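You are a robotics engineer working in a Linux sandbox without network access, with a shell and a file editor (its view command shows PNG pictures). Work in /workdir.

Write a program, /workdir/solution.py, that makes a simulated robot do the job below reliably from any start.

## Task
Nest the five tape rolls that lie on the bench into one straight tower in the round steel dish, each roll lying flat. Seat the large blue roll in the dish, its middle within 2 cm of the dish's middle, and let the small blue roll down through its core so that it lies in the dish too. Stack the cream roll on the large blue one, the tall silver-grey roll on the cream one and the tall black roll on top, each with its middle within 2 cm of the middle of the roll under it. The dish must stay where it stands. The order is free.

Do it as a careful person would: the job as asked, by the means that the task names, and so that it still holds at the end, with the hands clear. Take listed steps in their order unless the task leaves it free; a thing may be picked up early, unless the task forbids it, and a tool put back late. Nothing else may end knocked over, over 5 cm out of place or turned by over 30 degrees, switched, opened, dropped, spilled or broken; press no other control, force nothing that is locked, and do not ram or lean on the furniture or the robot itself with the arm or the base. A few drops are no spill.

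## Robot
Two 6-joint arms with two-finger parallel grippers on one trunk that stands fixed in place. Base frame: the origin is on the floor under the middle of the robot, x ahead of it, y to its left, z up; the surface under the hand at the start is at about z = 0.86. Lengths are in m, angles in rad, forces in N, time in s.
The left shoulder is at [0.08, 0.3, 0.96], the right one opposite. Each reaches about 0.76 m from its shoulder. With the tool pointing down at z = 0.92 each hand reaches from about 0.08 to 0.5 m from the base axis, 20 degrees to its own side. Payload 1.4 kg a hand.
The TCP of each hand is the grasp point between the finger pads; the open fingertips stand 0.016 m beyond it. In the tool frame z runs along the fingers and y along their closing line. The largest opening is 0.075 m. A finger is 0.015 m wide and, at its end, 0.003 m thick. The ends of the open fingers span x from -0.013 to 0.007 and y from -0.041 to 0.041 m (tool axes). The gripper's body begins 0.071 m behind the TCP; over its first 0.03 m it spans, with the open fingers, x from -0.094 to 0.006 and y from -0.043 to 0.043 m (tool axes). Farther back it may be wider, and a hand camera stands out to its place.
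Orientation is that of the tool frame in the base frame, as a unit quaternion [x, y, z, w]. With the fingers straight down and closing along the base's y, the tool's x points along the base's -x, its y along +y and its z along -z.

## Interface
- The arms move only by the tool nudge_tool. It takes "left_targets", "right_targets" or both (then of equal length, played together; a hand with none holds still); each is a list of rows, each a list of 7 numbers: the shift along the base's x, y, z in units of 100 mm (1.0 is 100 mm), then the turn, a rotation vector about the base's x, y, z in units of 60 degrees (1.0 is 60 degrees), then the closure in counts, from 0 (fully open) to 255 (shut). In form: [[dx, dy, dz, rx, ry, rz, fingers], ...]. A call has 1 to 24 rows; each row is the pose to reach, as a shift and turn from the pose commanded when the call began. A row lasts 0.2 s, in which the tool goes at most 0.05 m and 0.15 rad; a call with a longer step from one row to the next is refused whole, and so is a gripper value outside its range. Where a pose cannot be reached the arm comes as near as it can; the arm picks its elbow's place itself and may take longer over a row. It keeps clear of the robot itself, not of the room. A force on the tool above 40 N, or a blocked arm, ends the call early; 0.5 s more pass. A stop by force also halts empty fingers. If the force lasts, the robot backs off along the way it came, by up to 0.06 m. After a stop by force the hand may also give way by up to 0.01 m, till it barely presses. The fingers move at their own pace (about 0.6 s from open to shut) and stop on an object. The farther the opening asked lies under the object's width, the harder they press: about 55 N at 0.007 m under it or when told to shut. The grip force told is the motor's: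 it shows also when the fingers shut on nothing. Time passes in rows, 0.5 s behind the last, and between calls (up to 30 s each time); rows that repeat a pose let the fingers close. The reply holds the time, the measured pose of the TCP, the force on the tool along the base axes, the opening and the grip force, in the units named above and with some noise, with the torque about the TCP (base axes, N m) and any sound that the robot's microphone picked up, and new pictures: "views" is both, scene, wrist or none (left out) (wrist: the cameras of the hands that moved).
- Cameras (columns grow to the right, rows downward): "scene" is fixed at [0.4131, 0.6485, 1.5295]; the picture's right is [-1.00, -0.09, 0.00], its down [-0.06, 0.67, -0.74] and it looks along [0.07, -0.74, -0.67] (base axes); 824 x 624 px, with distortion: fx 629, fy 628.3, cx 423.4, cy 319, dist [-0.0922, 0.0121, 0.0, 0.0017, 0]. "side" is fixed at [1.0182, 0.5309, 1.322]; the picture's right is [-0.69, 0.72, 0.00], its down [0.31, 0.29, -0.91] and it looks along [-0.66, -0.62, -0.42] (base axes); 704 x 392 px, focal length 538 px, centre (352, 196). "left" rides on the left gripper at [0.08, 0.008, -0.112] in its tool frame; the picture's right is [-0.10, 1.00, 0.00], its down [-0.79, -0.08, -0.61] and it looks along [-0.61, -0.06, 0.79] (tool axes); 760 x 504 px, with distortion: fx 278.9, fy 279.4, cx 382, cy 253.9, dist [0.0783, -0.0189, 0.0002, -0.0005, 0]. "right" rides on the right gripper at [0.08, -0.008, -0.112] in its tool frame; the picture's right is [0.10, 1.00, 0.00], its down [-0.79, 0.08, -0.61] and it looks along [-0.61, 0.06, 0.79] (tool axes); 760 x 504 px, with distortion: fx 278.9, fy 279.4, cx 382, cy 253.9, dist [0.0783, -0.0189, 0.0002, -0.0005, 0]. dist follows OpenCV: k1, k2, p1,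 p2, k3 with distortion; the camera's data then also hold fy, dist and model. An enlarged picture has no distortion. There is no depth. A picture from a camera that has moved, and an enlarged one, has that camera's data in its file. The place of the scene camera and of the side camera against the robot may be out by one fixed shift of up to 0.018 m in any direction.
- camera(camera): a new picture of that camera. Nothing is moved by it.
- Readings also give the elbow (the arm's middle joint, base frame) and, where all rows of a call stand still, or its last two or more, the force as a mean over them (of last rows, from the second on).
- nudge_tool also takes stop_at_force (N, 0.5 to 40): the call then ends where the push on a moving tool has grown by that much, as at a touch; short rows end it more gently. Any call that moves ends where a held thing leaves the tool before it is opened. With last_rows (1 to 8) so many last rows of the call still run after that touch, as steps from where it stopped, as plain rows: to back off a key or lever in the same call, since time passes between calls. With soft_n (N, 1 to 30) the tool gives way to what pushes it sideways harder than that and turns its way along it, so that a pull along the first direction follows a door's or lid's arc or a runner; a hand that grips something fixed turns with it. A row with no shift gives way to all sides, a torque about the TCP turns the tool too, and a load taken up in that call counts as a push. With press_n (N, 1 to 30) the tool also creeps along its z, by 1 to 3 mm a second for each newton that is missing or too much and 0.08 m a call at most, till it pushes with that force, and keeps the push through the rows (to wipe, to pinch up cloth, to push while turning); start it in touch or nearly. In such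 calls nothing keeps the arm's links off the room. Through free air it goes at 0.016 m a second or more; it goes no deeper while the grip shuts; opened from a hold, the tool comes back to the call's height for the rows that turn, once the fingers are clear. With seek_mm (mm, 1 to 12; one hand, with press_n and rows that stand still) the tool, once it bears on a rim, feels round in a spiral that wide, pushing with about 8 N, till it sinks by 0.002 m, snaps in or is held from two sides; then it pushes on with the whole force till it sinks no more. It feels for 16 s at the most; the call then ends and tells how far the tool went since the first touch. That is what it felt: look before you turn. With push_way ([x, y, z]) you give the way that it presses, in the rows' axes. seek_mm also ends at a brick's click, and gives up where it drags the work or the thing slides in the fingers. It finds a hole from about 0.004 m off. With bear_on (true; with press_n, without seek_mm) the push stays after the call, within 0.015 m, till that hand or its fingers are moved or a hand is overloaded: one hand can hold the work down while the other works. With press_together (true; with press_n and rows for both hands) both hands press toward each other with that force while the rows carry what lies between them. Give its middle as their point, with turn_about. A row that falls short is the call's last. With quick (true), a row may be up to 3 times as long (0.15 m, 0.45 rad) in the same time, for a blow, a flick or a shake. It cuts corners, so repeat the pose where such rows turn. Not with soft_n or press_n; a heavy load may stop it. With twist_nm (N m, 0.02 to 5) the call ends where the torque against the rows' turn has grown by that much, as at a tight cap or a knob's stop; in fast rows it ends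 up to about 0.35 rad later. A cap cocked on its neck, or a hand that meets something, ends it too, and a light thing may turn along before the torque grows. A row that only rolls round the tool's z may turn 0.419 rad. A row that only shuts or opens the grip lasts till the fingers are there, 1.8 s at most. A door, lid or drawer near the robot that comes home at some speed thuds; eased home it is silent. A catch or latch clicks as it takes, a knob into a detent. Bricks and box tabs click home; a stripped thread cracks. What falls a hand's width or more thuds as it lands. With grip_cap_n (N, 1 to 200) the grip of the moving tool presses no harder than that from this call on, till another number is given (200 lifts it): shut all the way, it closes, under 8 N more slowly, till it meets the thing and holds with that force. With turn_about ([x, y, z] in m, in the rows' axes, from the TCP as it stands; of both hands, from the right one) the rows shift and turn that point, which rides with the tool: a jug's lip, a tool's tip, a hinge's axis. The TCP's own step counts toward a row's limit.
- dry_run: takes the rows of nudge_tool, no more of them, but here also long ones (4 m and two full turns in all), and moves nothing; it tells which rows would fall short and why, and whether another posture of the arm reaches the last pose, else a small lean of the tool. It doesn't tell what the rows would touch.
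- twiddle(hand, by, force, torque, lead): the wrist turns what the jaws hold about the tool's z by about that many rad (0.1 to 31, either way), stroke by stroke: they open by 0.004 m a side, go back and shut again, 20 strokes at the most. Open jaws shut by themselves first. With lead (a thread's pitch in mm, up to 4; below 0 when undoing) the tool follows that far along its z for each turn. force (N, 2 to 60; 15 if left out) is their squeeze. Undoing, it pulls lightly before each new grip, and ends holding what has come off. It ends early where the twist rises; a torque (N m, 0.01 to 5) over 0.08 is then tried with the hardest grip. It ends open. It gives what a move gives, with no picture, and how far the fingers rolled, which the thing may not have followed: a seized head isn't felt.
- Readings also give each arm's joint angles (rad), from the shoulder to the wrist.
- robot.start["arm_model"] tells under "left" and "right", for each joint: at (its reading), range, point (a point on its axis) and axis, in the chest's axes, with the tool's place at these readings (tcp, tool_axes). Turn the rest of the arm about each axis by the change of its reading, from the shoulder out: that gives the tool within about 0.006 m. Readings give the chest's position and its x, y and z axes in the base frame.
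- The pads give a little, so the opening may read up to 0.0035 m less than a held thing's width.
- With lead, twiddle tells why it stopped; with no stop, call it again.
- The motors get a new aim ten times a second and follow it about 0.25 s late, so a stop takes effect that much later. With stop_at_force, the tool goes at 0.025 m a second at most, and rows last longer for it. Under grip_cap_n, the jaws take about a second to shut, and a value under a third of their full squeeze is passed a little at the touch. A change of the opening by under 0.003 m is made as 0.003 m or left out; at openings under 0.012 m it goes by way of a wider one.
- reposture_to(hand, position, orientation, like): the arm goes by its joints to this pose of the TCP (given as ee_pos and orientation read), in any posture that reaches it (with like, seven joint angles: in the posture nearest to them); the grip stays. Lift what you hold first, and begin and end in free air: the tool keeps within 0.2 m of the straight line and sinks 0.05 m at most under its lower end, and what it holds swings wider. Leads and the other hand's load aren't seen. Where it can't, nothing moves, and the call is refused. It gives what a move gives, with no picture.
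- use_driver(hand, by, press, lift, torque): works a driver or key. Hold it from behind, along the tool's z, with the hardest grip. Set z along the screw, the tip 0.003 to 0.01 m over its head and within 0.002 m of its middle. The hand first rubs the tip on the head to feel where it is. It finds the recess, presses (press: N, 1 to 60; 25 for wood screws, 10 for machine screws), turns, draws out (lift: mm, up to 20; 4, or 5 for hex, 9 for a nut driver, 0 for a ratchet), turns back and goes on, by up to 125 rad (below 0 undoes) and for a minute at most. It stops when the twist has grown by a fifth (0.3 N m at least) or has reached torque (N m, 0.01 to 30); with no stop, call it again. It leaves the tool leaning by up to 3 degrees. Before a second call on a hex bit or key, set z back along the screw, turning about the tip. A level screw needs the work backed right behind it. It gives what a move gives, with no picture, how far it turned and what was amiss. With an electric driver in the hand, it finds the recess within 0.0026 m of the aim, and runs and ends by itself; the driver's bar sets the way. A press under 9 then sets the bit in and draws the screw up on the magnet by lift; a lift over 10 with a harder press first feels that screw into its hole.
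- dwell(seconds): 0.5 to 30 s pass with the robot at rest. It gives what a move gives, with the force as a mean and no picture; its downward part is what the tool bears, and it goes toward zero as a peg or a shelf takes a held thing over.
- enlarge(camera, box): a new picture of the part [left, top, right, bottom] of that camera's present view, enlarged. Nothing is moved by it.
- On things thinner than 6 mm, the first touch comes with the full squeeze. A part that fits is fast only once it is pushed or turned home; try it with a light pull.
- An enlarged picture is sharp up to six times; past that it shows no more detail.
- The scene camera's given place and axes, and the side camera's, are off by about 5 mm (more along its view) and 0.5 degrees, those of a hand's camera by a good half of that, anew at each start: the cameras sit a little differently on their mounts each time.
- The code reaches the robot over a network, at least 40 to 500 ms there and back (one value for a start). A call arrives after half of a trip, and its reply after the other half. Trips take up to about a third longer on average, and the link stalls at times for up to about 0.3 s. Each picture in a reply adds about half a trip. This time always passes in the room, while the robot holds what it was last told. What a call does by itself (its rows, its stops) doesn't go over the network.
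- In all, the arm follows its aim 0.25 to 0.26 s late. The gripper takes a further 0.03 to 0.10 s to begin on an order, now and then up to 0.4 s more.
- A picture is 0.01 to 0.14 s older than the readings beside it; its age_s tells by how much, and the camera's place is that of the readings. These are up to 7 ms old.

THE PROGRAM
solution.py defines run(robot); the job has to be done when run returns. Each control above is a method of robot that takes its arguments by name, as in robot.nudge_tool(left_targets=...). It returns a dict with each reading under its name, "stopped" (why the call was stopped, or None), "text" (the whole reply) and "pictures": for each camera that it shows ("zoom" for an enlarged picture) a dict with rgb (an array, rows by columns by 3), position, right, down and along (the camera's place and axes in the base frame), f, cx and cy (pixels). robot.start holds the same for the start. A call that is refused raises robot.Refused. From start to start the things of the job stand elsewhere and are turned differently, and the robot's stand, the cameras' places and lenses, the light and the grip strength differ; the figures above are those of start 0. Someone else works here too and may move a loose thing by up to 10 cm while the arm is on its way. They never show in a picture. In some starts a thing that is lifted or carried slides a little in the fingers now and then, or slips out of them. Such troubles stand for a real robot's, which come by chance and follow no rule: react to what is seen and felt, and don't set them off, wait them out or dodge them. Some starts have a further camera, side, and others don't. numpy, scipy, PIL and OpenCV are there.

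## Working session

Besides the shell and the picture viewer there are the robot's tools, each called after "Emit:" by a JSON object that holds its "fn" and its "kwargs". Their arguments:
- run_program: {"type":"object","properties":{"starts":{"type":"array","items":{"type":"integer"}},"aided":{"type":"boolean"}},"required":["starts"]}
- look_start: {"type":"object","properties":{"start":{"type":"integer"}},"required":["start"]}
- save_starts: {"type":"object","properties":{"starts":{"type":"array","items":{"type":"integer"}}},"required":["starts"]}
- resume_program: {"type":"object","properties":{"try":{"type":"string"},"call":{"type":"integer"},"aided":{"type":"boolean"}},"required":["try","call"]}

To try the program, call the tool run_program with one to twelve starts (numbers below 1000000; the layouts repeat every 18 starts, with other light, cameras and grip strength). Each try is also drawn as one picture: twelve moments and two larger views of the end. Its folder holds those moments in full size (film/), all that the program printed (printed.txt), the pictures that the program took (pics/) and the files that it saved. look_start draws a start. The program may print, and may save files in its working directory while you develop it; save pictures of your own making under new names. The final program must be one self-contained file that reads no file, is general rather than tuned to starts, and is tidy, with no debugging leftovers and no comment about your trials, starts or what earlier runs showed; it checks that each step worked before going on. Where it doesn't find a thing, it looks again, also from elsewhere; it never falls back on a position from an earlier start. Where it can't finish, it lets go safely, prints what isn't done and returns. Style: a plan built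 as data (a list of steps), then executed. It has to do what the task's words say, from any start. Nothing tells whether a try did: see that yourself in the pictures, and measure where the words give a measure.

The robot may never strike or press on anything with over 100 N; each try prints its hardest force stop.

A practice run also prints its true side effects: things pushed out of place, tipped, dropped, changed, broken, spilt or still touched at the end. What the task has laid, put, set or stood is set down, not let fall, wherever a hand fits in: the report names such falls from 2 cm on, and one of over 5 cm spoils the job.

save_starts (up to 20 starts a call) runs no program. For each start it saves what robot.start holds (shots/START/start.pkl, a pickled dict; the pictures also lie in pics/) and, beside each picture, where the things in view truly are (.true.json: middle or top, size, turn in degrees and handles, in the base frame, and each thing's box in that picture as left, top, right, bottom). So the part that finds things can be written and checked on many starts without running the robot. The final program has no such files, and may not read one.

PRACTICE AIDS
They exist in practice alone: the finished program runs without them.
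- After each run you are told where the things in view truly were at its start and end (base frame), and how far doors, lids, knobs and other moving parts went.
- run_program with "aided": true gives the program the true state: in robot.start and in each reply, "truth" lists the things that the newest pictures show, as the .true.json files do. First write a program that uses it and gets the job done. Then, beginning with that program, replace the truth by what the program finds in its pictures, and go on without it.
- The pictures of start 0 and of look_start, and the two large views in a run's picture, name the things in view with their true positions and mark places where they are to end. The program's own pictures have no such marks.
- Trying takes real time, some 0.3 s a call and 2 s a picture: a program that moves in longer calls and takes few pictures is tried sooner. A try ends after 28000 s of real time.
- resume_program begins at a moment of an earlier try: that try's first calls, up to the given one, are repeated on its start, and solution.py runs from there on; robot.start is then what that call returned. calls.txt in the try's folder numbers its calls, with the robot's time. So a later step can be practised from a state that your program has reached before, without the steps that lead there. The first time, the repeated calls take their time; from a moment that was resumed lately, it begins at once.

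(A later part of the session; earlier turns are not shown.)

```bash
cd /workdir; cat dev/p1_vision.py
```

```text
"""Nest five tape rolls into one tower in the steel dish.

Things are found by fitting their known circles to the edges in a picture: first
in the fixed cameras, then from close by in the camera of the working hand.  A
roll is pinched by its wall, with the tool pitched forward as far as the reach
demands, and is steered onto its seat by what the hand camera sees of both.
"""
from contextlib import suppress
from copy import copy
from dataclasses import dataclass, replace
from functools import cache
from itertools import combinations, product

import cv2
import numpy as np
from scipy.spatial.transform import Rotation as Rot

UP = np.array([0.0, 0.0, 1.0])
BENCH_Z = 0.86
WORK_AREA = ((0.28, 0.82), (-0.62, 0.62))


# ------------------------------------------------------------------ the things

@dataclass(frozen=True)
class Shape:
    """A roll or the dish.  Colours are ranges relative to the bench's colour."""
    name: str
    radius: float
    height: float
    bore: float             # inner radius, at the bottom
    light: tuple
    warmth: tuple
    core: float = 0.0       # outer radius of a roll's cardboard core
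    pinch: float = 0.0      # how deep the fingers take a roll's wall
    sag: float = 0.0        # how much lower the arm hangs with the roll than without
    flare: float = 0.0      # how much the inner radius grows up to the rim
    foot: float = 0.0       # height of the dish's floor over the bench
    sunk: bool = False      # a roll whose side is hidden in the dish, or the dish with its floor hidden

    @property
    def wall(self):
        return self.radius - self.bore


DISH = Shape("dish", 0.075, 0.029, 0.0635, (-1.5, 0.5), (-0.85, -0.45), flare=0.006, foot=0.013)
BLUE = Shape("large blue roll", 0.056, 0.025, 0.038, (-2.0, 0.3), (-2.2, -1.05), 0.041, 0.016)
SMALL = Shape("small blue roll", 0.031, 0.019, 0.0173, (-2.0, 0.3), (-2.2, -1.05), 0.0204, 0.012)
CREAM = Shape("cream roll", 0.056, 0.025, 0.038, (-0.3, 0.8), (-0.66, -0.45), 0.041, 0.016)
GREY = Shape("silver-grey roll", 0.0575, 0.048, 0.038, (-0.3, 0.8), (-0.85, -0.6), 0.041, 0.023, 0.015)
BLACK = Shape("black roll", 0.0575, 0.048, 0.038, (-2.0, -0.25), (-0.95, -0.5), 0.041, 0.023, 0.015)
THINGS = (DISH, BLUE, SMALL, CREAM, GREY, BLACK)


@dataclass(frozen=True)
class Step:
    """Put a roll on its base, or down inside it onto the dish's floor."""
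    roll: Shape
    base: Shape
    inside: bool = False


PLAN = [
    Step(BLUE, DISH, inside=True),
    Step(SMALL, BLUE, inside=True),
    Step(CREAM, BLUE),
    Step(GREY, CREAM),
    Step(BLACK, GREY),
]


class Trouble(Exception):
    """Something didn't go as expected; the step has to be tried afresh."""


# -------------------------------------------------------------------- geometry

def unit(v):
    return v / np.maximum(np.linalg.norm(v, axis=-1, keepdims=True), 1e-9)


def across(v):
    """Length of the level part of a vector."""
    return np.hypot(v[..., 0], v[..., 1])


def turn_onto(a, b):
    """The smallest rotation that takes direction a to direction b."""
    hinge = np.cross(a, b)
    return Rot.from_rotvec(unit(hinge) * np.arctan2(np.linalg.norm(hinge), a @ b))


def spokes(axes, count):
    """Unit vectors evenly round an axis, or round each of many."""
    axes = axes[..., None, :]
    first = unit(np.cross(axes, [0.6, 0.77, 0.2]))
    angles = np.linspace(0, 2 * np.pi, count, endpoint=False)[:, None]
    return np.cos(angles) * first + np.sin(angles) * np.cross(axes, first)


@dataclass(frozen=True)
class Place:
    """Where a round thing is: the middle of its top, and its axis."""
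    top: np.ndarray
    axis: np.ndarray

    @property
    def tilt(self):
        return np.arccos(min(abs(self.axis[2]), 1.0))

    def shifted(self, shift):
        return Place(self.top + shift, self.axis)

    def rims(self, shape):
        """Points round the upper and the lower outer edge."""
        rim = self.top + shape.radius * spokes(self.axis, 24)
        return np.vstack([rim, rim - shape.height * self.axis])


@dataclass(frozen=True)
class Pose:
    """A pose of the tool."""
    position: np.ndarray
    rotation: Rot

    def shifted(self, shift):
        return Pose(self.position + shift, self.rotation)

    def points(self, local):
        return self.position + self.rotation.apply(local)

    def to_base(self, place):
        return Place(self.points(place.top), self.rotation.apply(place.axis))

    def to_tool(self, place):
        back = self.rotation.inv()
        return Place(back.apply(place.top - self.position), back.apply(place.axis))

    def towards(self, other, share):
        turn = (other.rotation * self.rotation.inv()).as_rotvec()
        return Pose(self.position + share * (other.position - self.position),
                    Rot.from_rotvec(share * turn) * self.rotation)


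def pointing(heading, pitch):
    """The tool pitched from straight down toward a heading, its jaws closing level."""
    return Rot.from_euler("ZY", [heading, np.pi - pitch])


def slab(z, xs, ys):
    return [(x, y, z) for x in xs for y in ys]


def hand_parts(gap):
    """Corners of the convex parts of a hand, in the tool frame."""
    parts = []
    for side in (-1, 1):
        face = side * gap / 2
        tip = slab(0.016, (-0.007, 0.006), (face, face + side * 0.003))
        neck = slab(-0.014, (-0.033, 0.006), (face, face + side * 0.008))
        root = slab(-0.062, (-0.09, 0.006), (face, face + side * 0.029))
        parts += [tip + neck, neck + root]
    for near, far, xs, half in ((-0.062, -0.1, (-0.094, 0.006), max(0.047, gap / 2 + 0.029)),
                                (-0.1, -0.16, (-0.075, -0.013), 0.032)):
        parts.append(slab(near, xs, (-half, half)) + slab(far, xs, (-half, half)))
    return [np.array(part) for part in parts]


def hand_points(gap):
    """Points all over a hand with its camera and wrist, in the tool frame."""
    shares = np.linspace(0, 1, 5)[:, None, None]
    edges = [(part[:4] + shares * (part[4:] - part[:4])).reshape(-1, 3) for part in hand_parts(gap)]
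    camera = slab(-0.105, (0.07, 0.088), (-0.02, 0.02)) + slab(-0.125, (0.03, 0.1), (-0.02, 0.02))
    wrist = slab(-0.2, (-0.12, -0.01), (-0.04, 0.04)) + slab(-0.27, (-0.08, 0.0), (-0.04, 0.04))
    return np.vstack(edges + [camera, wrist])


def clearances(points, places):
    """How near the points come to the bench and to the wall of each of the things."""
    nearest = [points[:, 2].min() - BENCH_Z]
    for shape, place in places.items():
        height = (points - place.top) @ place.axis
        radius = np.linalg.norm(points - place.top - height[:, None] * place.axis, axis=1)
        inner = shape.bore + shape.flare * np.clip(1 + height / shape.height, 0, 1)
        beside = np.maximum(inner - radius, radius - shape.radius)
        beyond = np.maximum(height, -height - shape.height - shape.foot)
        nearest.append(np.maximum(beside, beyond).min())
    return np.array(nearest)


# ---------------------------------------------------------------------- vision

RIM, CORE, BORE, WALL, FLOOR = range(5)


class View:
    """A picture with its camera, its tones (light, warmth) and its edges."""
    BINS = 8

    def __init__(self, picture, shrink=1, bench=None):
        self.origin = np.array(picture["position"], float)
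        self.axes = np.array([picture[k] for k in ("right", "down", "along")], float)
        self.focal = np.array([picture["f"], picture.get("fy", picture["f"])]) / shrink
        self.centre = np.array([picture["cx"], picture["cy"]]) / shrink - 0.5
        self.dist = np.array(picture.get("dist", np.zeros(5)), float)
        rgb = cv2.resize(picture["rgb"].astype(np.float32), None, fx=1 / shrink, fy=1 / shrink,
                         interpolation=cv2.INTER_AREA)
        red, green, blue = cv2.split(np.log(cv2.GaussianBlur(rgb, (0, 0), 0.7) + 20))
        self.tone = cv2.merge([(red + green + blue) / 3, red - blue])
        self.size = np.array(red.shape[::-1])
        self.hidden = np.zeros(red.shape, np.uint8)
        self.bench = self.bench_tone() if bench is None else bench
        self.edge_gaps = self.distances_to_edges()

    def bench_tone(self):
        tones = self.tone[::4, ::4].reshape(-1, 2)
        warm = tones[tones[:, 1] > np.percentile(tones[:, 1], 97) - 0.25]
        return np.array([np.percentile(warm[:, 0], 65), np.median(warm[:, 1])])

    def distances_to_edges(self):
        """For each of a few directions, how far a pixel is from an edge that runs that way."""
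        dx, dy = (cv2.Sobel(self.tone, cv2.CV_32F, *order) * 125 for order in ((1, 0), (0, 1)))
        by_warmth = np.diff(dx ** 2 + dy ** 2)[..., 0] > 0
        dx, dy = (np.where(by_warmth, d[..., 1], d[..., 0]) for d in (dx, dy))
        edges = cv2.Canny(dx.astype(np.int16), dy.astype(np.int16), 18, 36, L2gradient=True) > 0
        xx, xy, yy = (cv2.GaussianBlur(moment, (0, 0), 3) for moment in (dx * dx, dx * dy, dy * dy))
        edges &= (np.hypot(xx - yy, 2 * xy) > 0.6 * (xx + yy)) | (np.hypot(dx, dy) > 100)    # not grain
        way = np.arctan2(dy, dx) / np.pi * self.BINS + self.BINS / 2
        blanks = [~edges | (np.abs((way - k) % self.BINS - self.BINS / 2) > 0.95) for k in range(self.BINS)]
        return np.array([cv2.distanceTransform(b.astype(np.uint8), cv2.DIST_L2, 3) for b in blanks])

    def carry(self, old, new):
        """Move the camera as if it rode on a tool that goes from one pose to another."""
        turn = new.rotation * old.rotation.inv()
        self.origin, self.axes = new.position + turn.apply(self.origin - old.position), turn.apply(self.axes)

    def project(self, points):
        local = (points - self.origin) @ self.axes.T
        x, y = np.moveaxis(local[..., :2] / np.maximum(local[..., 2:], 1e-3), -1, 0)
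        k1, k2, p1, p2, k3 = self.dist
        r2 = np.minimum(x * x + y * y, 3.0)
        gain = 1 + r2 * (k1 + r2 * (k2 + r2 * k3)) + 2 * (p1 * y + p2 * x)
        return np.stack([x * gain + p2 * r2, y * gain + p1 * r2], -1) * self.focal + self.centre

    def pixels(self, uv):
        """Whole columns and rows, and whether the picture has a clear sight of each."""
        inside = ((uv > 2) & (uv < self.size - 3)).all(-1)
        u, v = np.moveaxis(np.rint(np.clip(uv, 0, self.size - 1)).astype(int), -1, 0)
        return u, v, inside & (self.hidden[v, u] == 0)

    def at_height(self, point, z):
        """The point slid along the line of sight to a height."""
        return self.origin + (point - self.origin) * (z - self.origin[2]) / (point - self.origin)[2]

    def tones_along(self, uv, ways, steps):
        u, v = np.moveaxis(uv[:, None] + steps[:, None] * ways[:, None], -1, 0).astype(np.float32)
        return cv2.remap(self.tone, u, v, cv2.INTER_LINEAR, borderMode=cv2.BORDER_REPLICATE)

    def without(self, bodies):
        """The view with what lies behind some convex bodies masked out."""
        view = copy(self)
        view.hidden = self.hidden.copy()
        for corners in bodies:
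            hull = cv2.convexHull(np.clip(self.project(corners), -3000, 3000).astype(np.int32))
            cv2.fillConvexPoly(view.hidden, hull, 1)
            cv2.polylines(view.hidden, [hull], True, 1, 9)
        return view


@dataclass(frozen=True)
class Outline:
    """Samples of a shape's edges, for each of many places."""
    points: np.ndarray
    pixels: np.ndarray
    normals: np.ndarray     # in the picture
    lengths: np.ndarray     # in the picture, of the piece that a sample stands for
    kinds: np.ndarray
    facing: np.ndarray      # whether the shape itself lets the camera see it

    def __getitem__(self, index):
        return Outline(*(values[index] for values in vars(self).values()))


def outline(view, shape, tops, axes, count):
    tops, axes = tops[:, None], axes[:, None]
    rise = ((view.origin - tops) * axes).sum(-1, keepdims=True)
    level = view.origin - tops - rise * axes
    away = np.linalg.norm(level, axis=-1, keepdims=True)
    front = unit(level + 1e-9)
    side = np.cross(axes, front)
    near = np.arccos(shape.radius / np.maximum(away, shape.radius))
    full = np.linspace(-np.pi, np.pi, count, endpoint=False)[None, :, None]

    def arc(radius, drop, angles, kind, facing):
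        radial = radius * (np.cos(angles) * front + np.sin(angles) * side)
        pitch = np.ptp(angles, axis=1, keepdims=True) / max(angles.shape[1] - 1, 1)
        return tops + radial - drop * axes, np.cross(axes, radial) * pitch, kind, facing

    parts = [arc(shape.radius, 0, full, RIM, (rise > 0.04 * away) | (np.abs(full) < near))]
    if shape.core:
        parts += [arc(r, 0, full, kind, rise > 0.12 * away) for r, kind in ((shape.core, CORE), (shape.bore, BORE))]
    elif not shape.sunk:
        share = shape.height / np.maximum(rise + shape.height, shape.height)
        exits = np.abs((1 - share) * shape.bore * np.exp(1j * full) + share * away)
        parts.append(arc(shape.bore, shape.height, full, FLOOR, exits < shape.bore + shape.flare))
    if shape.core and not shape.sunk:
        angles = np.linspace(-0.95, 0.95, count // 2)[None, :, None] * near
        parts.append(arc(shape.radius, shape.height, angles, WALL, near > 0.3))
        drops = np.linspace(0.15, 0.85, max(2, round(count * shape.height / 0.4)))[None, :, None] * shape.height
        for sign in (-1, 1):
            points = arc(shape.radius, drops, sign * near, WALL, None)[0]
            parts.append((points, sign * axes * shape.height / drops.size, WALL, near > 0.6))
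    points = np.concatenate([p for p, _, _, _ in parts], 1)
    pieces = np.concatenate([np.broadcast_to(t, p.shape) for p, t, _, _ in parts], 1)
    kinds = np.concatenate([np.full(p.shape[:2], k) for p, _, k, _ in parts], 1)
    facing = np.concatenate([np.broadcast_to(f[..., 0], p.shape[:2]) for p, _, _, f in parts], 1)
    pixels = view.project(points)
    along = (view.project(points + 0.01 * pieces) - pixels) / 0.01
    return Outline(points, pixels, unit(along)[..., ::-1] * [-1, 1], across(along), kinds, facing)


def colour_match(view, shape, tops, axes):
    """How much of the top face has the shape's colour; full marks where it isn't in sight."""
    ring = tops[:, None] + spokes(axes, 16) * (max(shape.core, shape.bore) + shape.radius) / 2
    u, v, shown = view.pixels(view.project(ring))
    shown &= (unit(view.origin - tops) * axes).sum(-1, keepdims=True) > 0.15
    tone = view.tone[v, u] - view.bench
    low, high = np.array([shape.light, shape.warmth]).T
    miss = np.maximum(np.maximum(low - tone, tone - high), 0) / [0.3, 0.12]
    return ((np.exp(-0.5 * (miss ** 2).sum(-1)) * shown).sum(1) + 0.5) / (shown.sum(1) + 0.5)


def rough_match(view, shape, tops, axes, slack):
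    """How well each of many places explains the picture, edges counting within slack pixels."""
    scores = []
    for k in range(0, len(tops), 2000):
        some = tops[k:k + 2000], axes[k:k + 2000]
        line = outline(view, shape, *some, 24)
        u, v, clear = view.pixels(line.pixels)
        ways = np.rint(np.arctan2(line.normals[..., 1], line.normals[..., 0]) / np.pi * view.BINS).astype(int)
        shown = line.facing & clear
        hits = np.exp(-0.5 * (view.edge_gaps[ways % view.BINS, v, u] / slack) ** 2) * shown
        edges = hits.sum(1) / (0.7 * shown.sum(1) + 0.3 * line.facing.sum(1) + 2)
        scores.append(edges * (0.5 + colour_match(view, shape, *some)))
    return np.concatenate(scores)


def edge_offsets(view, shape, line, reach):
    """How far along its normal each outline point is from a fitting edge, and whether there is one."""
    steps = np.arange(-reach - 1, reach + 1.01, 0.5)
    profile = view.tones_along(line.pixels, line.normals, steps)
    light, warmth = np.moveaxis(profile[:, 2:] - profile[:, :-2], -1, 0)
    cooler = np.maximum(-warmth, 0)
    strength = np.select([line.kinds[:, None] == CORE, line.kinds[:, None] == BORE],
                         [np.hypot(np.maximum(-light, 0) * (shape.light[0] < -1), cooler),
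                          np.hypot(np.maximum(light, 0), cooler * (light > -0.02))],
                         np.hypot(light, warmth))
    steps, middle = steps[2:-2], strength[:, 1:-1]
    peaks = (middle >= strength[:, :-2]) & (middle > strength[:, 2:]) & (middle > 0.015)
    best = (peaks * middle / (middle + 0.06) * np.exp(-(steps / reach) ** 2)).argmax(1)
    rows = np.arange(len(best))
    a, b, c = (strength[rows, best + k] for k in range(3))
    return steps[best] + 0.25 * (a - c) / np.minimum(a - 2 * b + c, -1e-6), peaks[rows, best]


@dataclass(frozen=True)
class Fit:
    place: Place
    edges: float    # share of the outline in sight that lies on edges
    colour: float
    length: float   # of the outline in sight, in radii

    @property
    def merit(self):
        return (self.edges - 0.45) * self.length * (0.5 + self.colour) / 1.5

    @property
    def sure(self):
        return self.edges > 0.67 and self.merit > 0.6


def judge(view, shape, place):
    """How well a shape at a place explains the picture: the tone should change across its outline, not along it."""
    line = outline(view, shape, place.top[None], place.axis[None], 96)[0]
    line = line[line.facing & view.pixels(line.pixels)[2]]
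    if len(line.pixels) < 20:
        return Fit(place, 0.0, 0.0, 0.0)
    over, along = ((np.diff(view.tones_along(line.pixels, way, np.array([-0.5, 0.5])), axis=1) ** 2).sum((1, 2))
                   for way in (line.normals, line.normals[:, ::-1] * [-1, 1]))
    edges = np.average(over / (over + 8 * along + 0.015 ** 2), weights=line.lengths)
    length = line.lengths.sum() * ((place.top - view.origin) @ view.axes[2]) / view.focal[0] / shape.radius
    return Fit(place, edges, colour_match(view, shape, place.top[None], place.axis[None])[0], length)


def refine(view, shape, start, expected, spread, lean):
    """Pull the outline onto the picture's edges, by robust least squares held near what is expected."""
    top, axis = start.top, start.axis
    stiffness = 1 / np.r_[spread * np.ones(3), lean, lean] ** 2
    size = shape.radius * view.focal[0] / np.linalg.norm(top - view.origin)
    for reach in np.geomspace(np.clip(size / 12, 4, 10), 1.5, 6):
        line = outline(view, shape, top[None], axis[None], 96)[0]
        line = line[line.facing & view.pixels(line.pixels)[2]]
        if len(line.pixels) < 20:
            break
        offsets, found = edge_offsets(view, shape, line, reach)
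        hinges = spokes(axis, 4)[:2]
        motions = list(np.eye(3)) + [np.cross(hinge, line.points - top) for hinge in hinges]
        jacobian = np.stack([((view.project(line.points + 1e-5 * motion) - line.pixels) * line.normals).sum(1) / 1e-5
                             for motion in motions], 1)
        pull = np.r_[expected.top - top, hinges @ np.cross(axis, expected.axis)]
        step = np.zeros(5)
        for scale in reach / np.array([1, 2, 3, 3]):
            weights = 0.15 * found / (scale + (offsets - jacobian @ step) ** 2 / scale) ** 2
            step = np.linalg.solve(jacobian.T @ (jacobian * weights[:, None]) + np.diag(stiffness),
                                   jacobian.T @ (weights * offsets) + stiffness * pull)
        top, axis = top + step[:3], Rot.from_rotvec(step[3:] @ hinges).apply(axis)
    return judge(view, shape, Place(top, axis))


def leaders(tops, scores, count, apart, share=1):
    """The best-scoring candidates, with no more than share of them close together."""
    chosen = []
    for k in np.argsort(-scores)[:1000]:
        if len(chosen) < count and (np.linalg.norm(tops[chosen] - tops[k], axis=1) < apart).sum() < share:
            chosen.append(k)
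    return chosen


def clashes(shape, tops, axes, places):
    """Whether a roll at each of many places would run through one of about its size that is known to be there."""
    clash = np.zeros(len(tops), bool)
    for other, place in places.items():
        if abs(other.radius - shape.radius) < 0.01:
            offsets = tops - axes * shape.height / 2 - place.top + place.axis * other.height / 2
            clash |= ((np.abs(offsets @ place.axis) < (shape.height + other.height) / 2 - 0.016)
                      & (np.linalg.norm(np.cross(offsets, place.axis), axis=1) < shape.radius))
    return clash


def locate(view, shape, expected, spread, lean, taken=None):
    """Search for a shape within spread (m) and lean (rad) of where it is expected, but not in places taken."""
    def scores(slack):
        return rough_match(view, shape, tops, axes, slack) * ~clashes(shape, tops, axes, taken or {})

    rng = np.random.default_rng(0)
    count = int(np.clip(4e6 * np.max(spread) ** 2 * max(1, 12 * lean), 300, 60000))
    tops = expected.top + rng.uniform(-1, 1, (count, 3)) * spread
    axes = unit(expected.axis + rng.uniform(-1, 1, (count, 3)) * lean)
    distance = np.linalg.norm(expected.top - view.origin)
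    pixel = distance / view.focal[0]
    for slack in (6, 4, 2.5):
        best = leaders(tops, scores(slack), 30, 0.4 * shape.radius, 10)
        noise = rng.normal(size=(3, len(best), 40, 3)) * (np.arange(40) > 0)[:, None]
        stride = 0.6 * slack * pixel
        depth = min(stride * distance / shape.radius, np.min(spread) / 2)
        sight = unit(tops[best, None] - view.origin)
        tops = (tops[best, None] + stride * noise[0] + depth * noise[1, ..., :1] * sight).reshape(-1, 3)
        axes = unit(axes[best, None] + min(stride / shape.radius, lean / 3) * noise[2]).reshape(-1, 3)
    best = leaders(tops, scores(1.5), 4, 3 * pixel)
    starts = [expected] + [Place(tops[k], axes[k]) for k in best]
    fits = [refine(view, shape, start, expected, spread, lean) for start in starts]
    near = [fit for fit in fits if (np.abs(fit.place.top - expected.top) < 1.5 * spread + 0.004).all()]
    return max(near + [Fit(expected, 0.0, 0.0, 0.0)], key=lambda fit: fit.merit)


def scan_bench(view, shape):
    """The likeliest places of a shape that lies flat anywhere on the bench, the best first."""
    x, y = np.meshgrid(*(np.arange(low, high, 0.006) for low, high in WORK_AREA))
    tops = np.column_stack([x.ravel(), y.ravel(), np.full(x.size, BENCH_Z + shape.foot + shape.height)])
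    axes = np.tile(UP, (len(tops), 1))
    keep = (colour_match(view, shape, tops, axes) > 0.3) & view.pixels(view.project(tops))[2]
    if not keep.any():
        return []
    tops = tops[keep]
    starts = [Place(tops[k], UP) for k in leaders(tops, rough_match(view, shape, tops, axes[keep], 2), 6, 0.02)]
    return sorted((refine(view, shape, start, start, 0.012, 0.02) for start in starts), key=lambda fit: -fit.merit)


def assign(view, shapes, taken):
    """Share out the likely places on the bench among the shapes, so that none overlaps another or one taken."""
    def merit(fits):
        places = [*taken.items(), *((shape, fit.place) for shape, fit in zip(shapes, fits) if fit)]
        clash = any(across(p.top - q.top) < a.radius + b.radius - 0.02 and b not in taken
                    for (a, p), (b, q) in combinations(places, 2))
        return -1 if clash else sum(fit.merit - 0.5 for fit in fits if fit)

    best = max(product(*(scan_bench(view, shape)[:3] + [None] for shape in shapes)), key=merit)
    return {shape: fit.place for shape, fit in zip(shapes, best) if fit}
```

```bash
cd /workdir; ls runs/020_start40/; awk '$1>=70 && $1<=104' runs/020_start40/log.txt | cut -c1-200
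```

```text
calls.txt
film
film.png
fits
log.txt
pics
printed.txt
solution.py
70   fit#42 large* e0.97 c1.0 m6.8 OK d [4 5 8] ax [ 0.4 -0.3] err [-0 12 8] T[439 49 898] t0
71   fit#43 cream e0.96 c1.0 m8.6 OK d [4 2 6] ax [ 0.2 -0.5] err [-1 10 6] T[415 254 884] t0
72   fit#44 small e0.94 c1.0 m7.7 OK d [-1 -2 -2] ax [ 0.2 -0.4] err [-6 6 -2] T[553 -97 878] t0
72    -> {'dish': '[435 58 902]', 'black': '[563 -244 908]', 'silve': '[453 424 908]', 'large': '[433 55 898]', 'cream': '[411 261 885]', 'small': '[548 -90 879]'}
72 ROUTE small 
72    -> right pitch 30 hold [-2 23 7] effort [21] to [433 55 892]
72 PICK right small 
72 TAKE_BEARINGS right
73   move r 20 ask [116 296 -3] got [114 292 -1] z974 F5 gap 75.1/0  
74   move r 6 ask [0 0 0] got [0 0 0] z974 F5 gap 75.1/0  
74   fit#45 dish* e0.82 c0.8 m1.3 OK d [6 7 5] ax [-2.   1.1] err [1 14 5] T[440 50 902] t0
74    -> bias [3 8 4] twist [-2.   0.7  1. ]
75   move r 5 ask [0 0 0] got [0 0 -0] z973 F2 gap 34.2/140  
76   move r 15 ask [175 -102 -22] got [174 -96 -17] z956 F7 gap 34.2/140  
77   move r 6 ask [0 0 0] got [0 0 0] z956 F6 gap 34.2/140  
77   fit#46 small e0.90 c1.0 m7.3 OK d [7 -12 -2] ax [-0.7  0.4] err [2 -4 -1] T[553 -97 878] t0
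78   move r 7 ask [19 -12 -42] got [20 -12 -40] z916 F2 gap 34.2/140  
78   fit#47 small e0.91 c1.0 m6.8 OK d [-1 -2 -0] ax [-0.   0.1] err [1 -6 0] T[553 -97 878] t0
79   move r 6 ask [-2 -3 -30] got [-1 -3 -27] z889 F3 gap 34.2/140  
79   fit#48 small e0.83 c1.0 m4.2 OK d [-0 0 -0] ax [0.1 0.1] err [1 -5 0] T[553 -97 878] t0
80   move r 4 ask [-1 1 -3] got [-1 -0 -3] z886 F2 gap 34.2/140  
80   fit#49 small e0.81 c1.0 m3.9 OK d [-1 1 0] ax [-0.1 -0.1] err [0 -5 1] T[553 -97 878] t0
81   move r 5 ask [0 0 0] got [-0 -0 -1] z885 F3 gap 14.5/255  
82   move r 7 ask [0 0 40] got [-4 -2 24] z909 F3 gap 14.2/255  
82   fit#50 small e0.88 c0.9 m3.6 OK d [3 -0 0] ax [1.7 0.5] err [-0 -5 1] T[552 -99 902] t1 hold [-5 23 7] [30.  -0.4]
82 PUT right small
83   move r 9 ask [0 0 28] got [1 0 31] z940 F2 gap 14.2/255  
84   move r 17 ask [-153 204 23] got [-152 203 31] z971 F2 gap 14.2/255  
85   move r 6 ask [0 0 0] got [-0 0 -0] z971 F2 gap 14.2/255  
85   fit#51 small e0.86 c0.9 m3.5 OK d [0 0 -0] ax [-0.7 -1.5] err [-2 -1 3] T[395 98 962] t1 hold [-5 24 7] [29.  -0.8]
85   fit#52 large* e0.96 c1.0 m7.3 OK d [7 -3 4] ax [-0.  -0.5] err [1 3 4] T[439 49 898] t0
85 LET_DOWN right  0.7601 large
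86   move r 11 ask [46 -44 0] got [44 -42 -1] z970 F6 gap 14.2/255  
86   fit#53 small e0.87 c0.7 m3.3 OK d [-0 -1 0] ax [-0.6  0.3] err [-6 0 -3] T[436 58 962] t1 hold [-5 23 7] [29.1 -0.4]
86   fit#54 large* e0.90 c1.0 m5.3 OK d [-1 -6 -1] ax [0.  0.1] err [-6 -0 -2] T[439 49 898] t0
87   move r 6 ask [2 -8 -19] got [3 -8 -24] z946 F5 gap 14.2/255  
87   fit#55 small e0.87 c0.8 m3.4 OK d [-1 0 -0] ax [1.  0.8] err [-6 6 -1] T[438 50 938] t1 hold [-4 24 7] [29.5 -0.7]
87   fit#56 large* e0.87 c1.0 m3.9 OK d [-1 0 -0] ax [ 0.  -0.1] err [-6 6 -1] T[439 49 898] t0
88   move r 5 ask [-1 0 -13] got [-2 -0 -17] z929 F6 gap 14.2/255  
88   fit#57 small e0.85 c0.8 m3.3 OK d [0 1 0] ax [ 0.2 -0.2] err [-6 8 -2] T[437 49 922] t0 hold [-5 24 7] [29.2 -0.7]
89   move r 5 ask [-0 -0 -13] got [1 0 -9] z921 F4 gap 14.2/255  
90   move r 5 ask [-1 -0 -13] got [-1 -2 -12] z908 F3 gap 14.2/255  
91   move r 5 ask [-0 1 -9] got [1 2 -3] z905 F2 gap 14.2/255  
91 RELEASE right  0.007
92   move r 6 ask [0 0 -8] got [0 1 -3] z902 F3 gap 14.2/255  
93 TRUE drop4>1 t1>2 n1 slid0
94   move r 5 ask [0 0 0] got [0 0 0] z902 F2 gap 21.2/183  
95   move r 9 ask [0 0 43] got [-2 -2 27] z929 F4 gap 21.2/183  
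95 CLEAR_HANDS
96   move r 9 ask [0 0 70] got [2 0 78] z1007 F9 gap 21.2/183  
97   move r 24 ask [-193 -334 -32] got [-191 -333 -33] z974 F2 gap 21.2/183  
97 SURVEY
99   fit#58 dish* e0.96 c0.6 m2.0 OK d [0 1 1] ax [0.1 0. ] err [-4 8 1] T[440 50 902] t0
100   fit#59 black e0.95 c1.0 m8.2 OK d [-2 -4 -4] ax [ 0.3 -0.4] err [-7 4 -4] T[568 -252 908] t0
101   fit#60 silve e0.95 c1.0 m9.0 OK d [4 1 6] ax [-0.  -0.7] err [1 9 6] T[457 416 908] t0
102   fit#61 large* e0.96 c1.0 m6.8 OK d [7 2 8] ax [ 0.4 -0.2] err [-1 12 7] T[441 45 898] t0
103   fit#62 small* e0.00 c0.0 m-0.0 NO d [0 0 0] ax [0. 0.] err [170 331 -76] T[263 -273 968] t16
104   fit#63 cream e0.96 c1.0 m8.6 OK d [4 2 6] ax [ 0.2 -0.5] err [-1 10 6] T[415 254 884] t0
104   fit#64 small e0.71 c1.0 m1.5 OK d [3 -10 -11] ax [-33.2 -44.8] err [173 320 -61] T[263 -273 968] t16
```

```bash
cd /workdir; ls runs/020_start40/pics | tr '\n' ' ' | cut -c1-1500; echo; sed -n 85,100p runs/020_start40/calls.txt | cut -c1-250; cat runs/020_start40/printed.txt | cut -c1-400
```

```text
000_left.json 000_left.png 000_right.json 000_right.png 000_scene.json 000_scene.png 000_side.json 000_side.png 007_scene.json 007_scene.png 008_zoom.json 008_zoom.png 009_zoom.json 009_zoom.png 011_zoom.json 011_zoom.png 012_zoom.json 012_zoom.png 013_zoom.json 013_zoom.png 015_left.json 015_left.png 018_left.json 018_left.png 023_left.json 023_left.png 027_left.json 027_left.png 028_left.json 028_left.png 029_left.json 029_left.png 031_left.json 031_left.png 032_left.json 032_left.png 033_left.json 033_left.png 036_left.json 036_left.png 046_scene.json 046_scene.png 047_zoom.json 047_zoom.png 048_zoom.json 048_zoom.png 049_zoom.json 049_zoom.png 050_zoom.json 050_zoom.png 051_zoom.json 051_zoom.png 052_zoom.json 052_zoom.png 053_zoom.json 053_zoom.png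 054_zoom.json 054_zoom.png 059_left.json 059_left.png 060_left.json 060_left.png 061_left.json 061_left.png 064_left.json 064_left.png 068_left.json 068_left.png 069_left.json 069_left.png 071_left.json 071_left.png 072_left.json 072_left.png 073_left.json 073_left.png 075_left.json 075_left.png 076_left.json 076_left.png 077_left.json 077_left.png 080_left.json 080_left.png 086_scene.json 086_scene.png 087_zoom.json 087_zoom.png 088_zoom.json 088_zoom.png 089_zoom.json 089_zoom.png 090_zoom.json 090_zoom.png 091_zoom.json 091_zoom.png 092_zoom.json 092_zoom.png 095_right.json 095_right.png 098_right.json 098_right.png 100_right.json 100_right.png 101_right.json 101_right.png 102_right.json 102_right.png 105_right.json 105_rig

85 178.0 s nudge_tool
86 181.4 s nudge_tool
87 183.8 s nudge_tool
88 186.1 s nudge_tool
89 188.2 s nudge_tool
90 190.0 s nudge_tool
91 191.8 s nudge_tool
92 193.8 s nudge_tool
93 193.9 s camera
94 195.8 s nudge_tool
95 198.3 s nudge_tool
96 200.7 s nudge_tool
97 206.2 s nudge_tool
98 206.3 s camera
99 206.7 s enlarge
100 207.1 s enlarge
BLIND black
FAULT large [46]
Setback: injected drop.
Setback: the small blue roll is nowhere to be seen.
Setback: the small blue roll is nowhere to be seen.
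Setback: the small blue roll is nowhere to be seen.
Not done: the small blue roll isn't seated in the large blue roll.
Not done: the cream roll isn't seated on the large blue roll.
Not done: the silver-grey roll isn't seated on the cream roll.
Not done: the black roll isn't seated on the silver-grey roll.
```

```bash
cd /workdir; ls runs/020_start40/pics/*.png | xargs -n1 basename | tr '\n' ' ' | cut -c880-1600
```

```text
27_zoom.png 128_zoom.png 129_zoom.png 130_zoom.png 131_zoom.png 132_zoom.png 135_left.png 137_left.png 140_left.png 144_right.png 146_right.png 149_right.png 152_scene.png 153_zoom.png 154_zoom.png 155_zoom.png 156_zoom.png 157_zoom.png 158_zoom.png 159_zoom.png 160_zoom.png 162_left.png 165_left.png 167_left.png 171_right.png 173_right.png 176_right.png 178_scene.png 179_zoom.png 180_zoom.png 181_zoom.png 182_zoom.png 183_zoom.png 184_zoom.png 185_zoom.png 186_zoom.png 188_left.png 191_left.png 193_left.png 197_right.png 199_right.png 202_right.png 204_scene.png 205_zoom.png 206_zoom.png 207_zoom.png 208_zoom.png 209_zoom.png 210_zoom.png 211_zoom.png 212_zoom.png 214_left.png 
```

```bash
cd /workdir; ls runs/020_start40/pics/*.png | xargs -n1 basename | tr '\n' ' ' | cut -c640-900; cd runs/020_start40; ls pics/1[0-2]*_right.png
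```

```text
ng 095_right.png 098_right.png 100_right.png 101_right.png 102_right.png 105_right.png 109_right.png 110_right.png 111_right.png 112_right.png 114_right.png 115_right.png 116_right.png 118_right.png 124_scene.png 125_zoom.png 126_zoom.png 127_zoom.png 128_zoom.
pics/100_right.png
pics/101_right.png
pics/102_right.png
pics/105_right.png
pics/109_right.png
pics/110_right.png
pics/111_right.png
pics/112_right.png
pics/114_right.png
pics/115_right.png
pics/116_right.png
pics/118_right.png
```

```bash
cd /workdir; R=runs/020_start40/pics; python3 - <<'E'
import cv2,numpy as np
R='/workdir/runs/020_start40/pics/'
ims=[cv2.imread(R+n+'_right.png')[200:504,180:580] for n in ('101','105','112','114','116','118')]
ims=[cv2.resize(i,None,fx=1.3,fy=1.3) for i in ims]
cv2.imwrite('/tmp/m.png',np.vstack([np.hstack(ims[:3]),np.hstack(ims[3:])]))
E
ls runs/020_start40/film
```

```text
00_0s.png
01_16s.png
02_44s.png
03_70s.png
04_92s.png
05_120s.png
06_158s.png
07_198s.png
08_252s.png
09_310s.png
10_387s.png
11_462s.png
```

View /tmp/m.png

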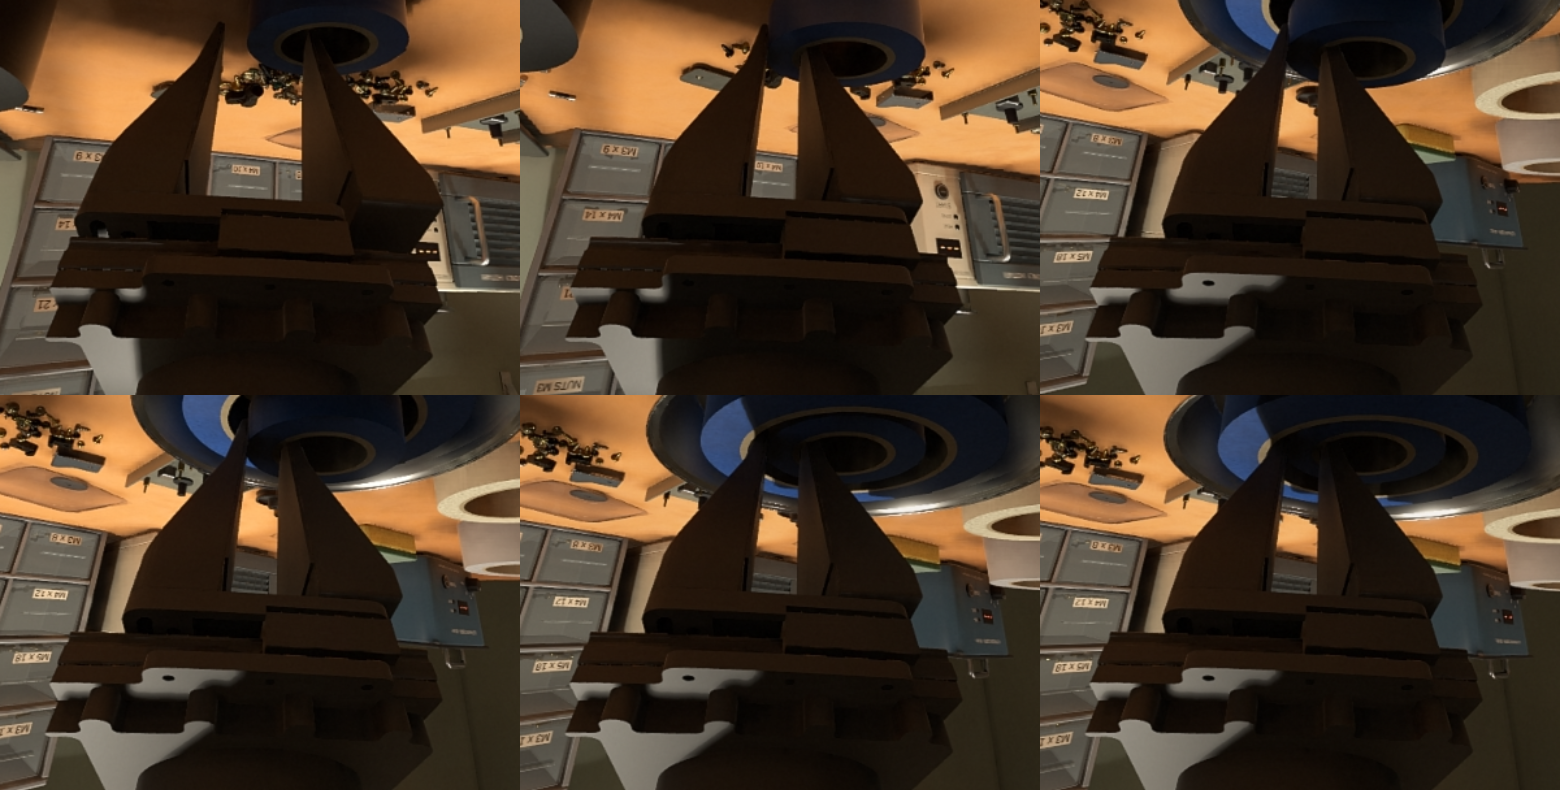

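```bash
cd /workdir; python3 - <<'E'
import cv2,numpy as np
R='/workdir/runs/020_start40/'
a=cv2.imread(R+'pics/144_right.png')[120:424,180:580]
b=cv2.imread(R+'pics/146_right.png')[120:424,180:580]
c=cv2.imread(R+'film/07_198s.png'); print(c.shape)
s=cv2.imread(R+'pics/124_scene.png'); print(s.shape)
g=lambda i:np.clip(255*(i/255.)**0.6,0,255).astype(np.uint8)
top=np.hstack([cv2.resize(g(i),None,fx=1.9,fy=1.9) for i in (a,b)])
bot=np.hstack([cv2.resize(i,(760,570)) for i in (c,s)])
cv2.imwrite('/tmp/m.png',np.vstack([top,bot]))
E
awk '$1>=104 && $1<=125' runs/020_start40/log.txt | cut -c1-170
```

```text
(400, 640, 3)
(624, 824, 3)
104   fit#63 cream e0.96 c1.0 m8.6 OK d [4 2 6] ax [ 0.2 -0.5] err [-1 10 6] T[415 254 884] t0
104   fit#64 small e0.71 c1.0 m1.5 OK d [3 -10 -11] ax [-33.2 -44.8] err [173 320 -61] T[263 -273 968] t16
105   fit#65 small* e0.89 c1.0 m1.1 OK d [0 -0 1] ax [-32.4 -45.6] err [173 320 -60] T[263 -273 968] t16
105   fit#66 small e0.72 c1.0 m1.6 OK d [12 2 3] ax [-32.6 -45.9] err [184 332 -46] T[263 -273 968] t16
106   fit#67 small e0.72 c1.0 m1.6 OK d [4 3 5] ax [-32.8 -45.6] err [-303 346 909] T[754 -284 18] t180
107   move l 9 ask [82 55 84] got [80 52 82] z1061 F2 gap 23.2/176  
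108   move l 6 ask [0 0 0] got [0 0 0] z1061 F3 gap 23.2/176  
108   fit#68 dish* e0.89 c0.8 m1.9 OK d [11 9 -7] ax [0.1 0. ] err [6 17 -7] T[440 50 902] t0
108   fit#69 small* e0.54 c0.4 m1.0 NO d [-5 4 2] ax [-0.2 -0.8] err [-326 345 875] T[754 -284 18] t180
108   fit#70 small e0.62 c1.0 m3.4 NO d [6 -8 -76] ax [ 19.9 -20.8] err [-315 334 825] T[754 -284 18] t180
108   fit#71 small* e0.54 c1.0 m1.3 NO d [-2 20 -20] ax [ 21.5 -23.4] err [-317 354 804] T[754 -284 18] t180
108   fit#72 small e0.60 c1.0 m3.0 NO d [4 -12 -79] ax [ 20.5 -20. ] err [-314 329 822] T[754 -284 18] t180
108   fit#73 small* e0.54 c1.0 m1.3 NO d [-3 23 -19] ax [ 21.5 -22.9] err [-317 353 803] T[754 -284 18] t180
109   move l 11 ask [-5 -136 2] got [-7 -133 1] z1062 F3 gap 23.2/176  
110   move l 6 ask [0 0 0] got [0 0 0] z1062 F4 gap 23.2/176  
110   fit#74 dish* e0.88 c0.9 m2.4 OK d [3 2 -6] ax [0.3 0.4] err [-1 10 -6] T[440 50 902] t0
110   fit#75 small* e0.59 c0.0 m0.6 NO d [0 -2 1] ax [ 1.6 -2.9] err [-321 340 875] T[754 -284 18] t180
110   fit#76 small e0.51 c0.4 m0.6 NO d [-9 8 9] ax [ 0.1 -7.9] err [-330 349 910] T[754 -284 18] t180
110   fit#77 small e0.59 c1.0 m1.1 NO d [-27 23 -51] ax [ 29.  -24.7] err [-345 364 850] T[754 -284 18] t180
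110   fit#78 small* e0.51 c1.0 m0.3 NO d [-5 12 -14] ax [ 28.8 -27.1] err [-350 377 836] T[754 -284 18] t180
111   move l 11 ask [-70 -121 0] got [-69 -118 1] z1064 F2 gap 23.2/176  
112   move l 6 ask [0 0 0] got [0 0 0] z1064 F1 gap 23.2/176  
112   fit#79 dish* e0.88 c0.9 m2.3 OK d [-4 -0 -4] ax [-0.   0.1] err [-9 8 -4] T[440 50 902] t0
112   fit#80 small* e0.61 c0.0 m0.7 NO d [6 -1 -2] ax [ 2.6 -0.3] err [-315 340 871] T[754 -284 18] t180
112   fit#81 small e0.77 c1.0 m2.1 OK d [-7 -3 -11] ax [ 45.6 -31.1] err [-329 338 890] T[754 -284 18] t180
112   fit#82 small* e0.90 c1.0 m1.2 OK d [-5 3 5] ax [ 45.6 -30.8] err [-334 341 894] T[754 -284 18] t180
112   fit#83 small e0.78 c1.0 m2.1 OK d [3 -13 -22] ax [ 43.8 -32.3] err [-315 328 879] T[754 -284 18] t180
112   fit#84 small* e0.92 c1.0 m1.2 OK d [-4 3 4] ax [ 43.5 -32.3] err [-320 332 883] T[754 -284 18] t180
113   move l 14 ask [-6 198 -91] got [-7 196 -92] z972 F4 gap 23.2/176  
114   move r 9 ask [82 -56 91] got [79 -55 90] z1064 F6 gap 21.2/183  
115   move r 6 ask [0 0 0] got [0 0 0] z1064 F5 gap 21.2/183  
115   fit#85 dish* e0.00 c0.0 m-0.0 NO d [0 0 0] ax [0. 0.] err [-5 8 0] T[440 50 902] t0
115   fit#86 dish* e0.00 c0.0 m-0.0 NO d [0 0 0] ax [0. 0.] err [-5 8 0] T[440 50 902] t0
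115   fit#87 dish* e0.00 c0.0 m-0.0 NO d [0 0 0] ax [0. 0.] err [-5 8 0] T[440 50 902] t0
115   fit#88 small* e0.00 c0.0 m-0.0 NO d [0 0 0] ax [0. 0.] err [-321 342 874] T[754 -284 18] t180
115   fit#89 small e0.00 c0.0 m-0.0 NO d [0 0 0] ax [0. 0.] err [-321 342 901] T[754 -284 18] t180
115   fit#90 small e0.00 c0.0 m-0.0 NO d [0 0 0] ax [0. 0.] err [-319 342 901] T[754 -284 18] t180
116   move r 11 ask [-4 138 1] got [-4 136 3] z1068 F4 gap 21.2/183  
117   move r 6 ask [0 0 0] got [0 0 0] z1068 F4 gap 21.2/183  
117   fit#91 dish* e0.84 c0.7 m2.0 OK d [-23 8 -8] ax [0.5 1. ] err [-28 15 -8] T[440 50 902] t0
117   fit#92 small* e0.00 c0.0 m-0.0 NO d [0 0 0] ax [0. 0.] err [-321 342 874] T[754 -284 18] t180
117   fit#93 small e0.73 c1.0 m2.6 OK d [-1 -12 -57] ax [14. 27.] err [-323 330 844] T[754 -284 18] t180
117   fit#94 small* e0.63 c0.0 m0.7 NO d [-22 -24 -20] ax [10. 27.] err [-344 306 824] T[754 -284 18] t180
117   fit#95 small e0.61 c1.0 m2.1 NO d [80 5 6] ax [-9.6 27.4] err [-239 347 907] T[754 -284 18] t180
117   fit#96 small e0.61 c1.0 m2.2 NO d [0 0 -0] ax [-9.6 27.6] err [-239 347 907] T[754 -284 18] t180
118   move r 12 ask [-73 120 -2] got [-73 118 -4] z1064 F3 gap 21.2/183  
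119   move r 6 ask [0 0 0] got [0 0 0] z1064 F4 gap 21.2/183  
119   fit#97 dish* e0.79 c0.7 m1.0 OK d [-14 18 -8] ax [0.2 3.3] err [-19 26 -8] T[440 50 902] t0
119   fit#98 small* e0.55 c0.5 m0.6 NO d [-5 -5 -0] ax [-1.   0.7] err [-326 337 873] T[754 -284 18] t180
119   fit#99 small e0.57 c0.3 m0.5 NO d [-21 -29 22] ax [ 7.  -2.1] err [-343 313 922] T[754 -284 18] t180
119   fit#100 small e0.56 c0.3 m0.5 NO d [-25 -30 23] ax [ 7.8 -2.5] err [-343 312 924] T[754 -284 18] t180
120   move r 14 ask [-5 -199 -88] got [-6 -196 -90] z974 F3 gap 21.2/183  
120    -> {'dish': '[435 58 902]', 'black': '[563 -244 908]', 'silve': '[453 424 908]', 'large': '[435 51 898]', 'cream': '[411 261 885]'}
120 TROUBLE the small blue roll is nowhere to be seen
120 CLEAR_HANDS
120 SURVEY
122   fit#101 dish* e0.96 c0.6 m2.0 OK d [1 1 1] ax [0.1 0. ] err [-4 8 1] T[440 50 902] t0
123   fit#102 silve e0.95 c1.0 m9.0 OK d [4 1 6] ax [-0.  -0.7] err [1 9 6] T[457 416 908] t0
124   fit#103 black e0.95 c1.0 m8.2 OK d [-2 -5 -4] ax [ 0.3 -0.4] err [-7 4 -4] T[568 -252 908] t0
125   fit#104 large* e0.97 c1.0 m6.8 OK d [5 5 8] ax [ 0.4 -0.2] err [-1 12 7] T[441 45 898] t0
```

View /tmp/m.png

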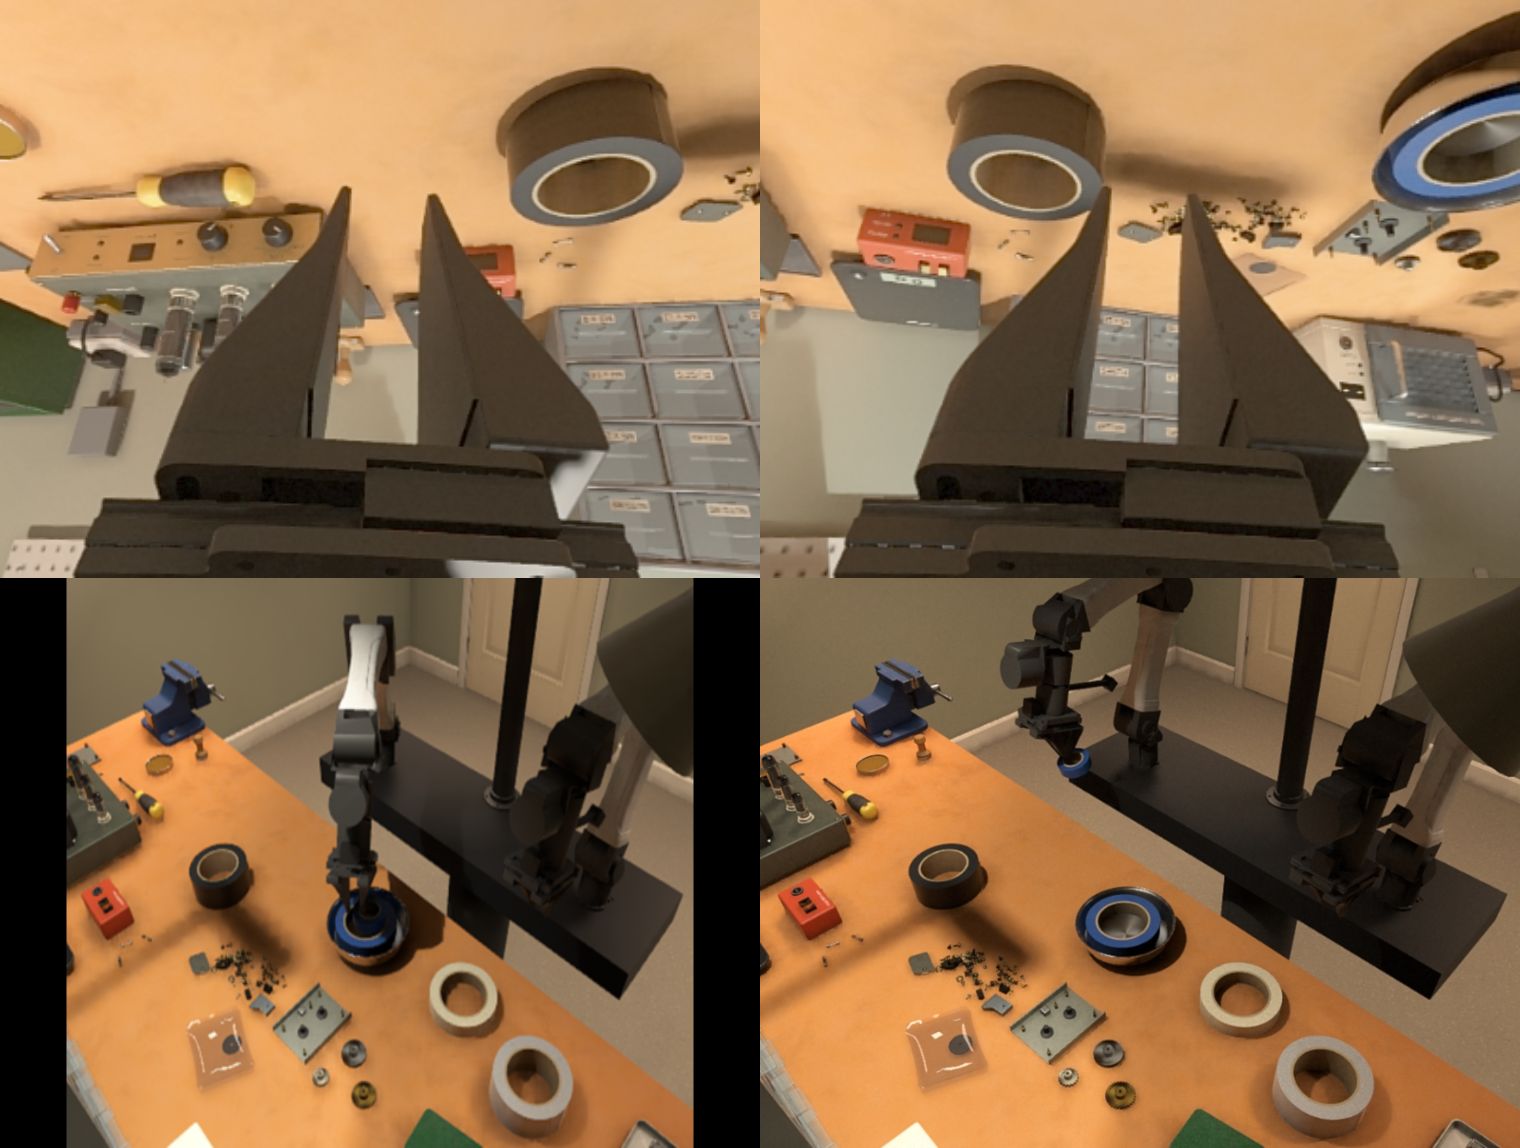

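```bash
cd /workdir; cp -r dev dev_bak_020; cat > solution.py <<'E'
import numpy as np
def run(robot):
    print([k for k in robot.start])
    def go(rows):
        r = robot.nudge_tool(right_targets=rows, views="wrist")
        t = [x for x in r.get('truth') or [] if x['name'] in ('insulating tape', 'masking tape')]
        print(r['right_ee_pos'], r['right_finger_gap'], r['right_finger_force'], [(x['name'][:3], x['centre'], x['tilt']) for x in t])
    print(robot.start['right_ee_pos'], robot.start['right_orientation'])
    go([[0,0,0,0,0,0,183]]*5)
    zs = list(np.linspace(0, .43, 7)[1:-1]) + [.43-.0717*.4, .43-.007, .43, .43]
    go([[0,0,float(z),0,0,0,183] for z in zs])
    go([[0,0,.1*k,0,0,0,183] for k in (1,2,3,3)])
E
```

```text
(no output)
```

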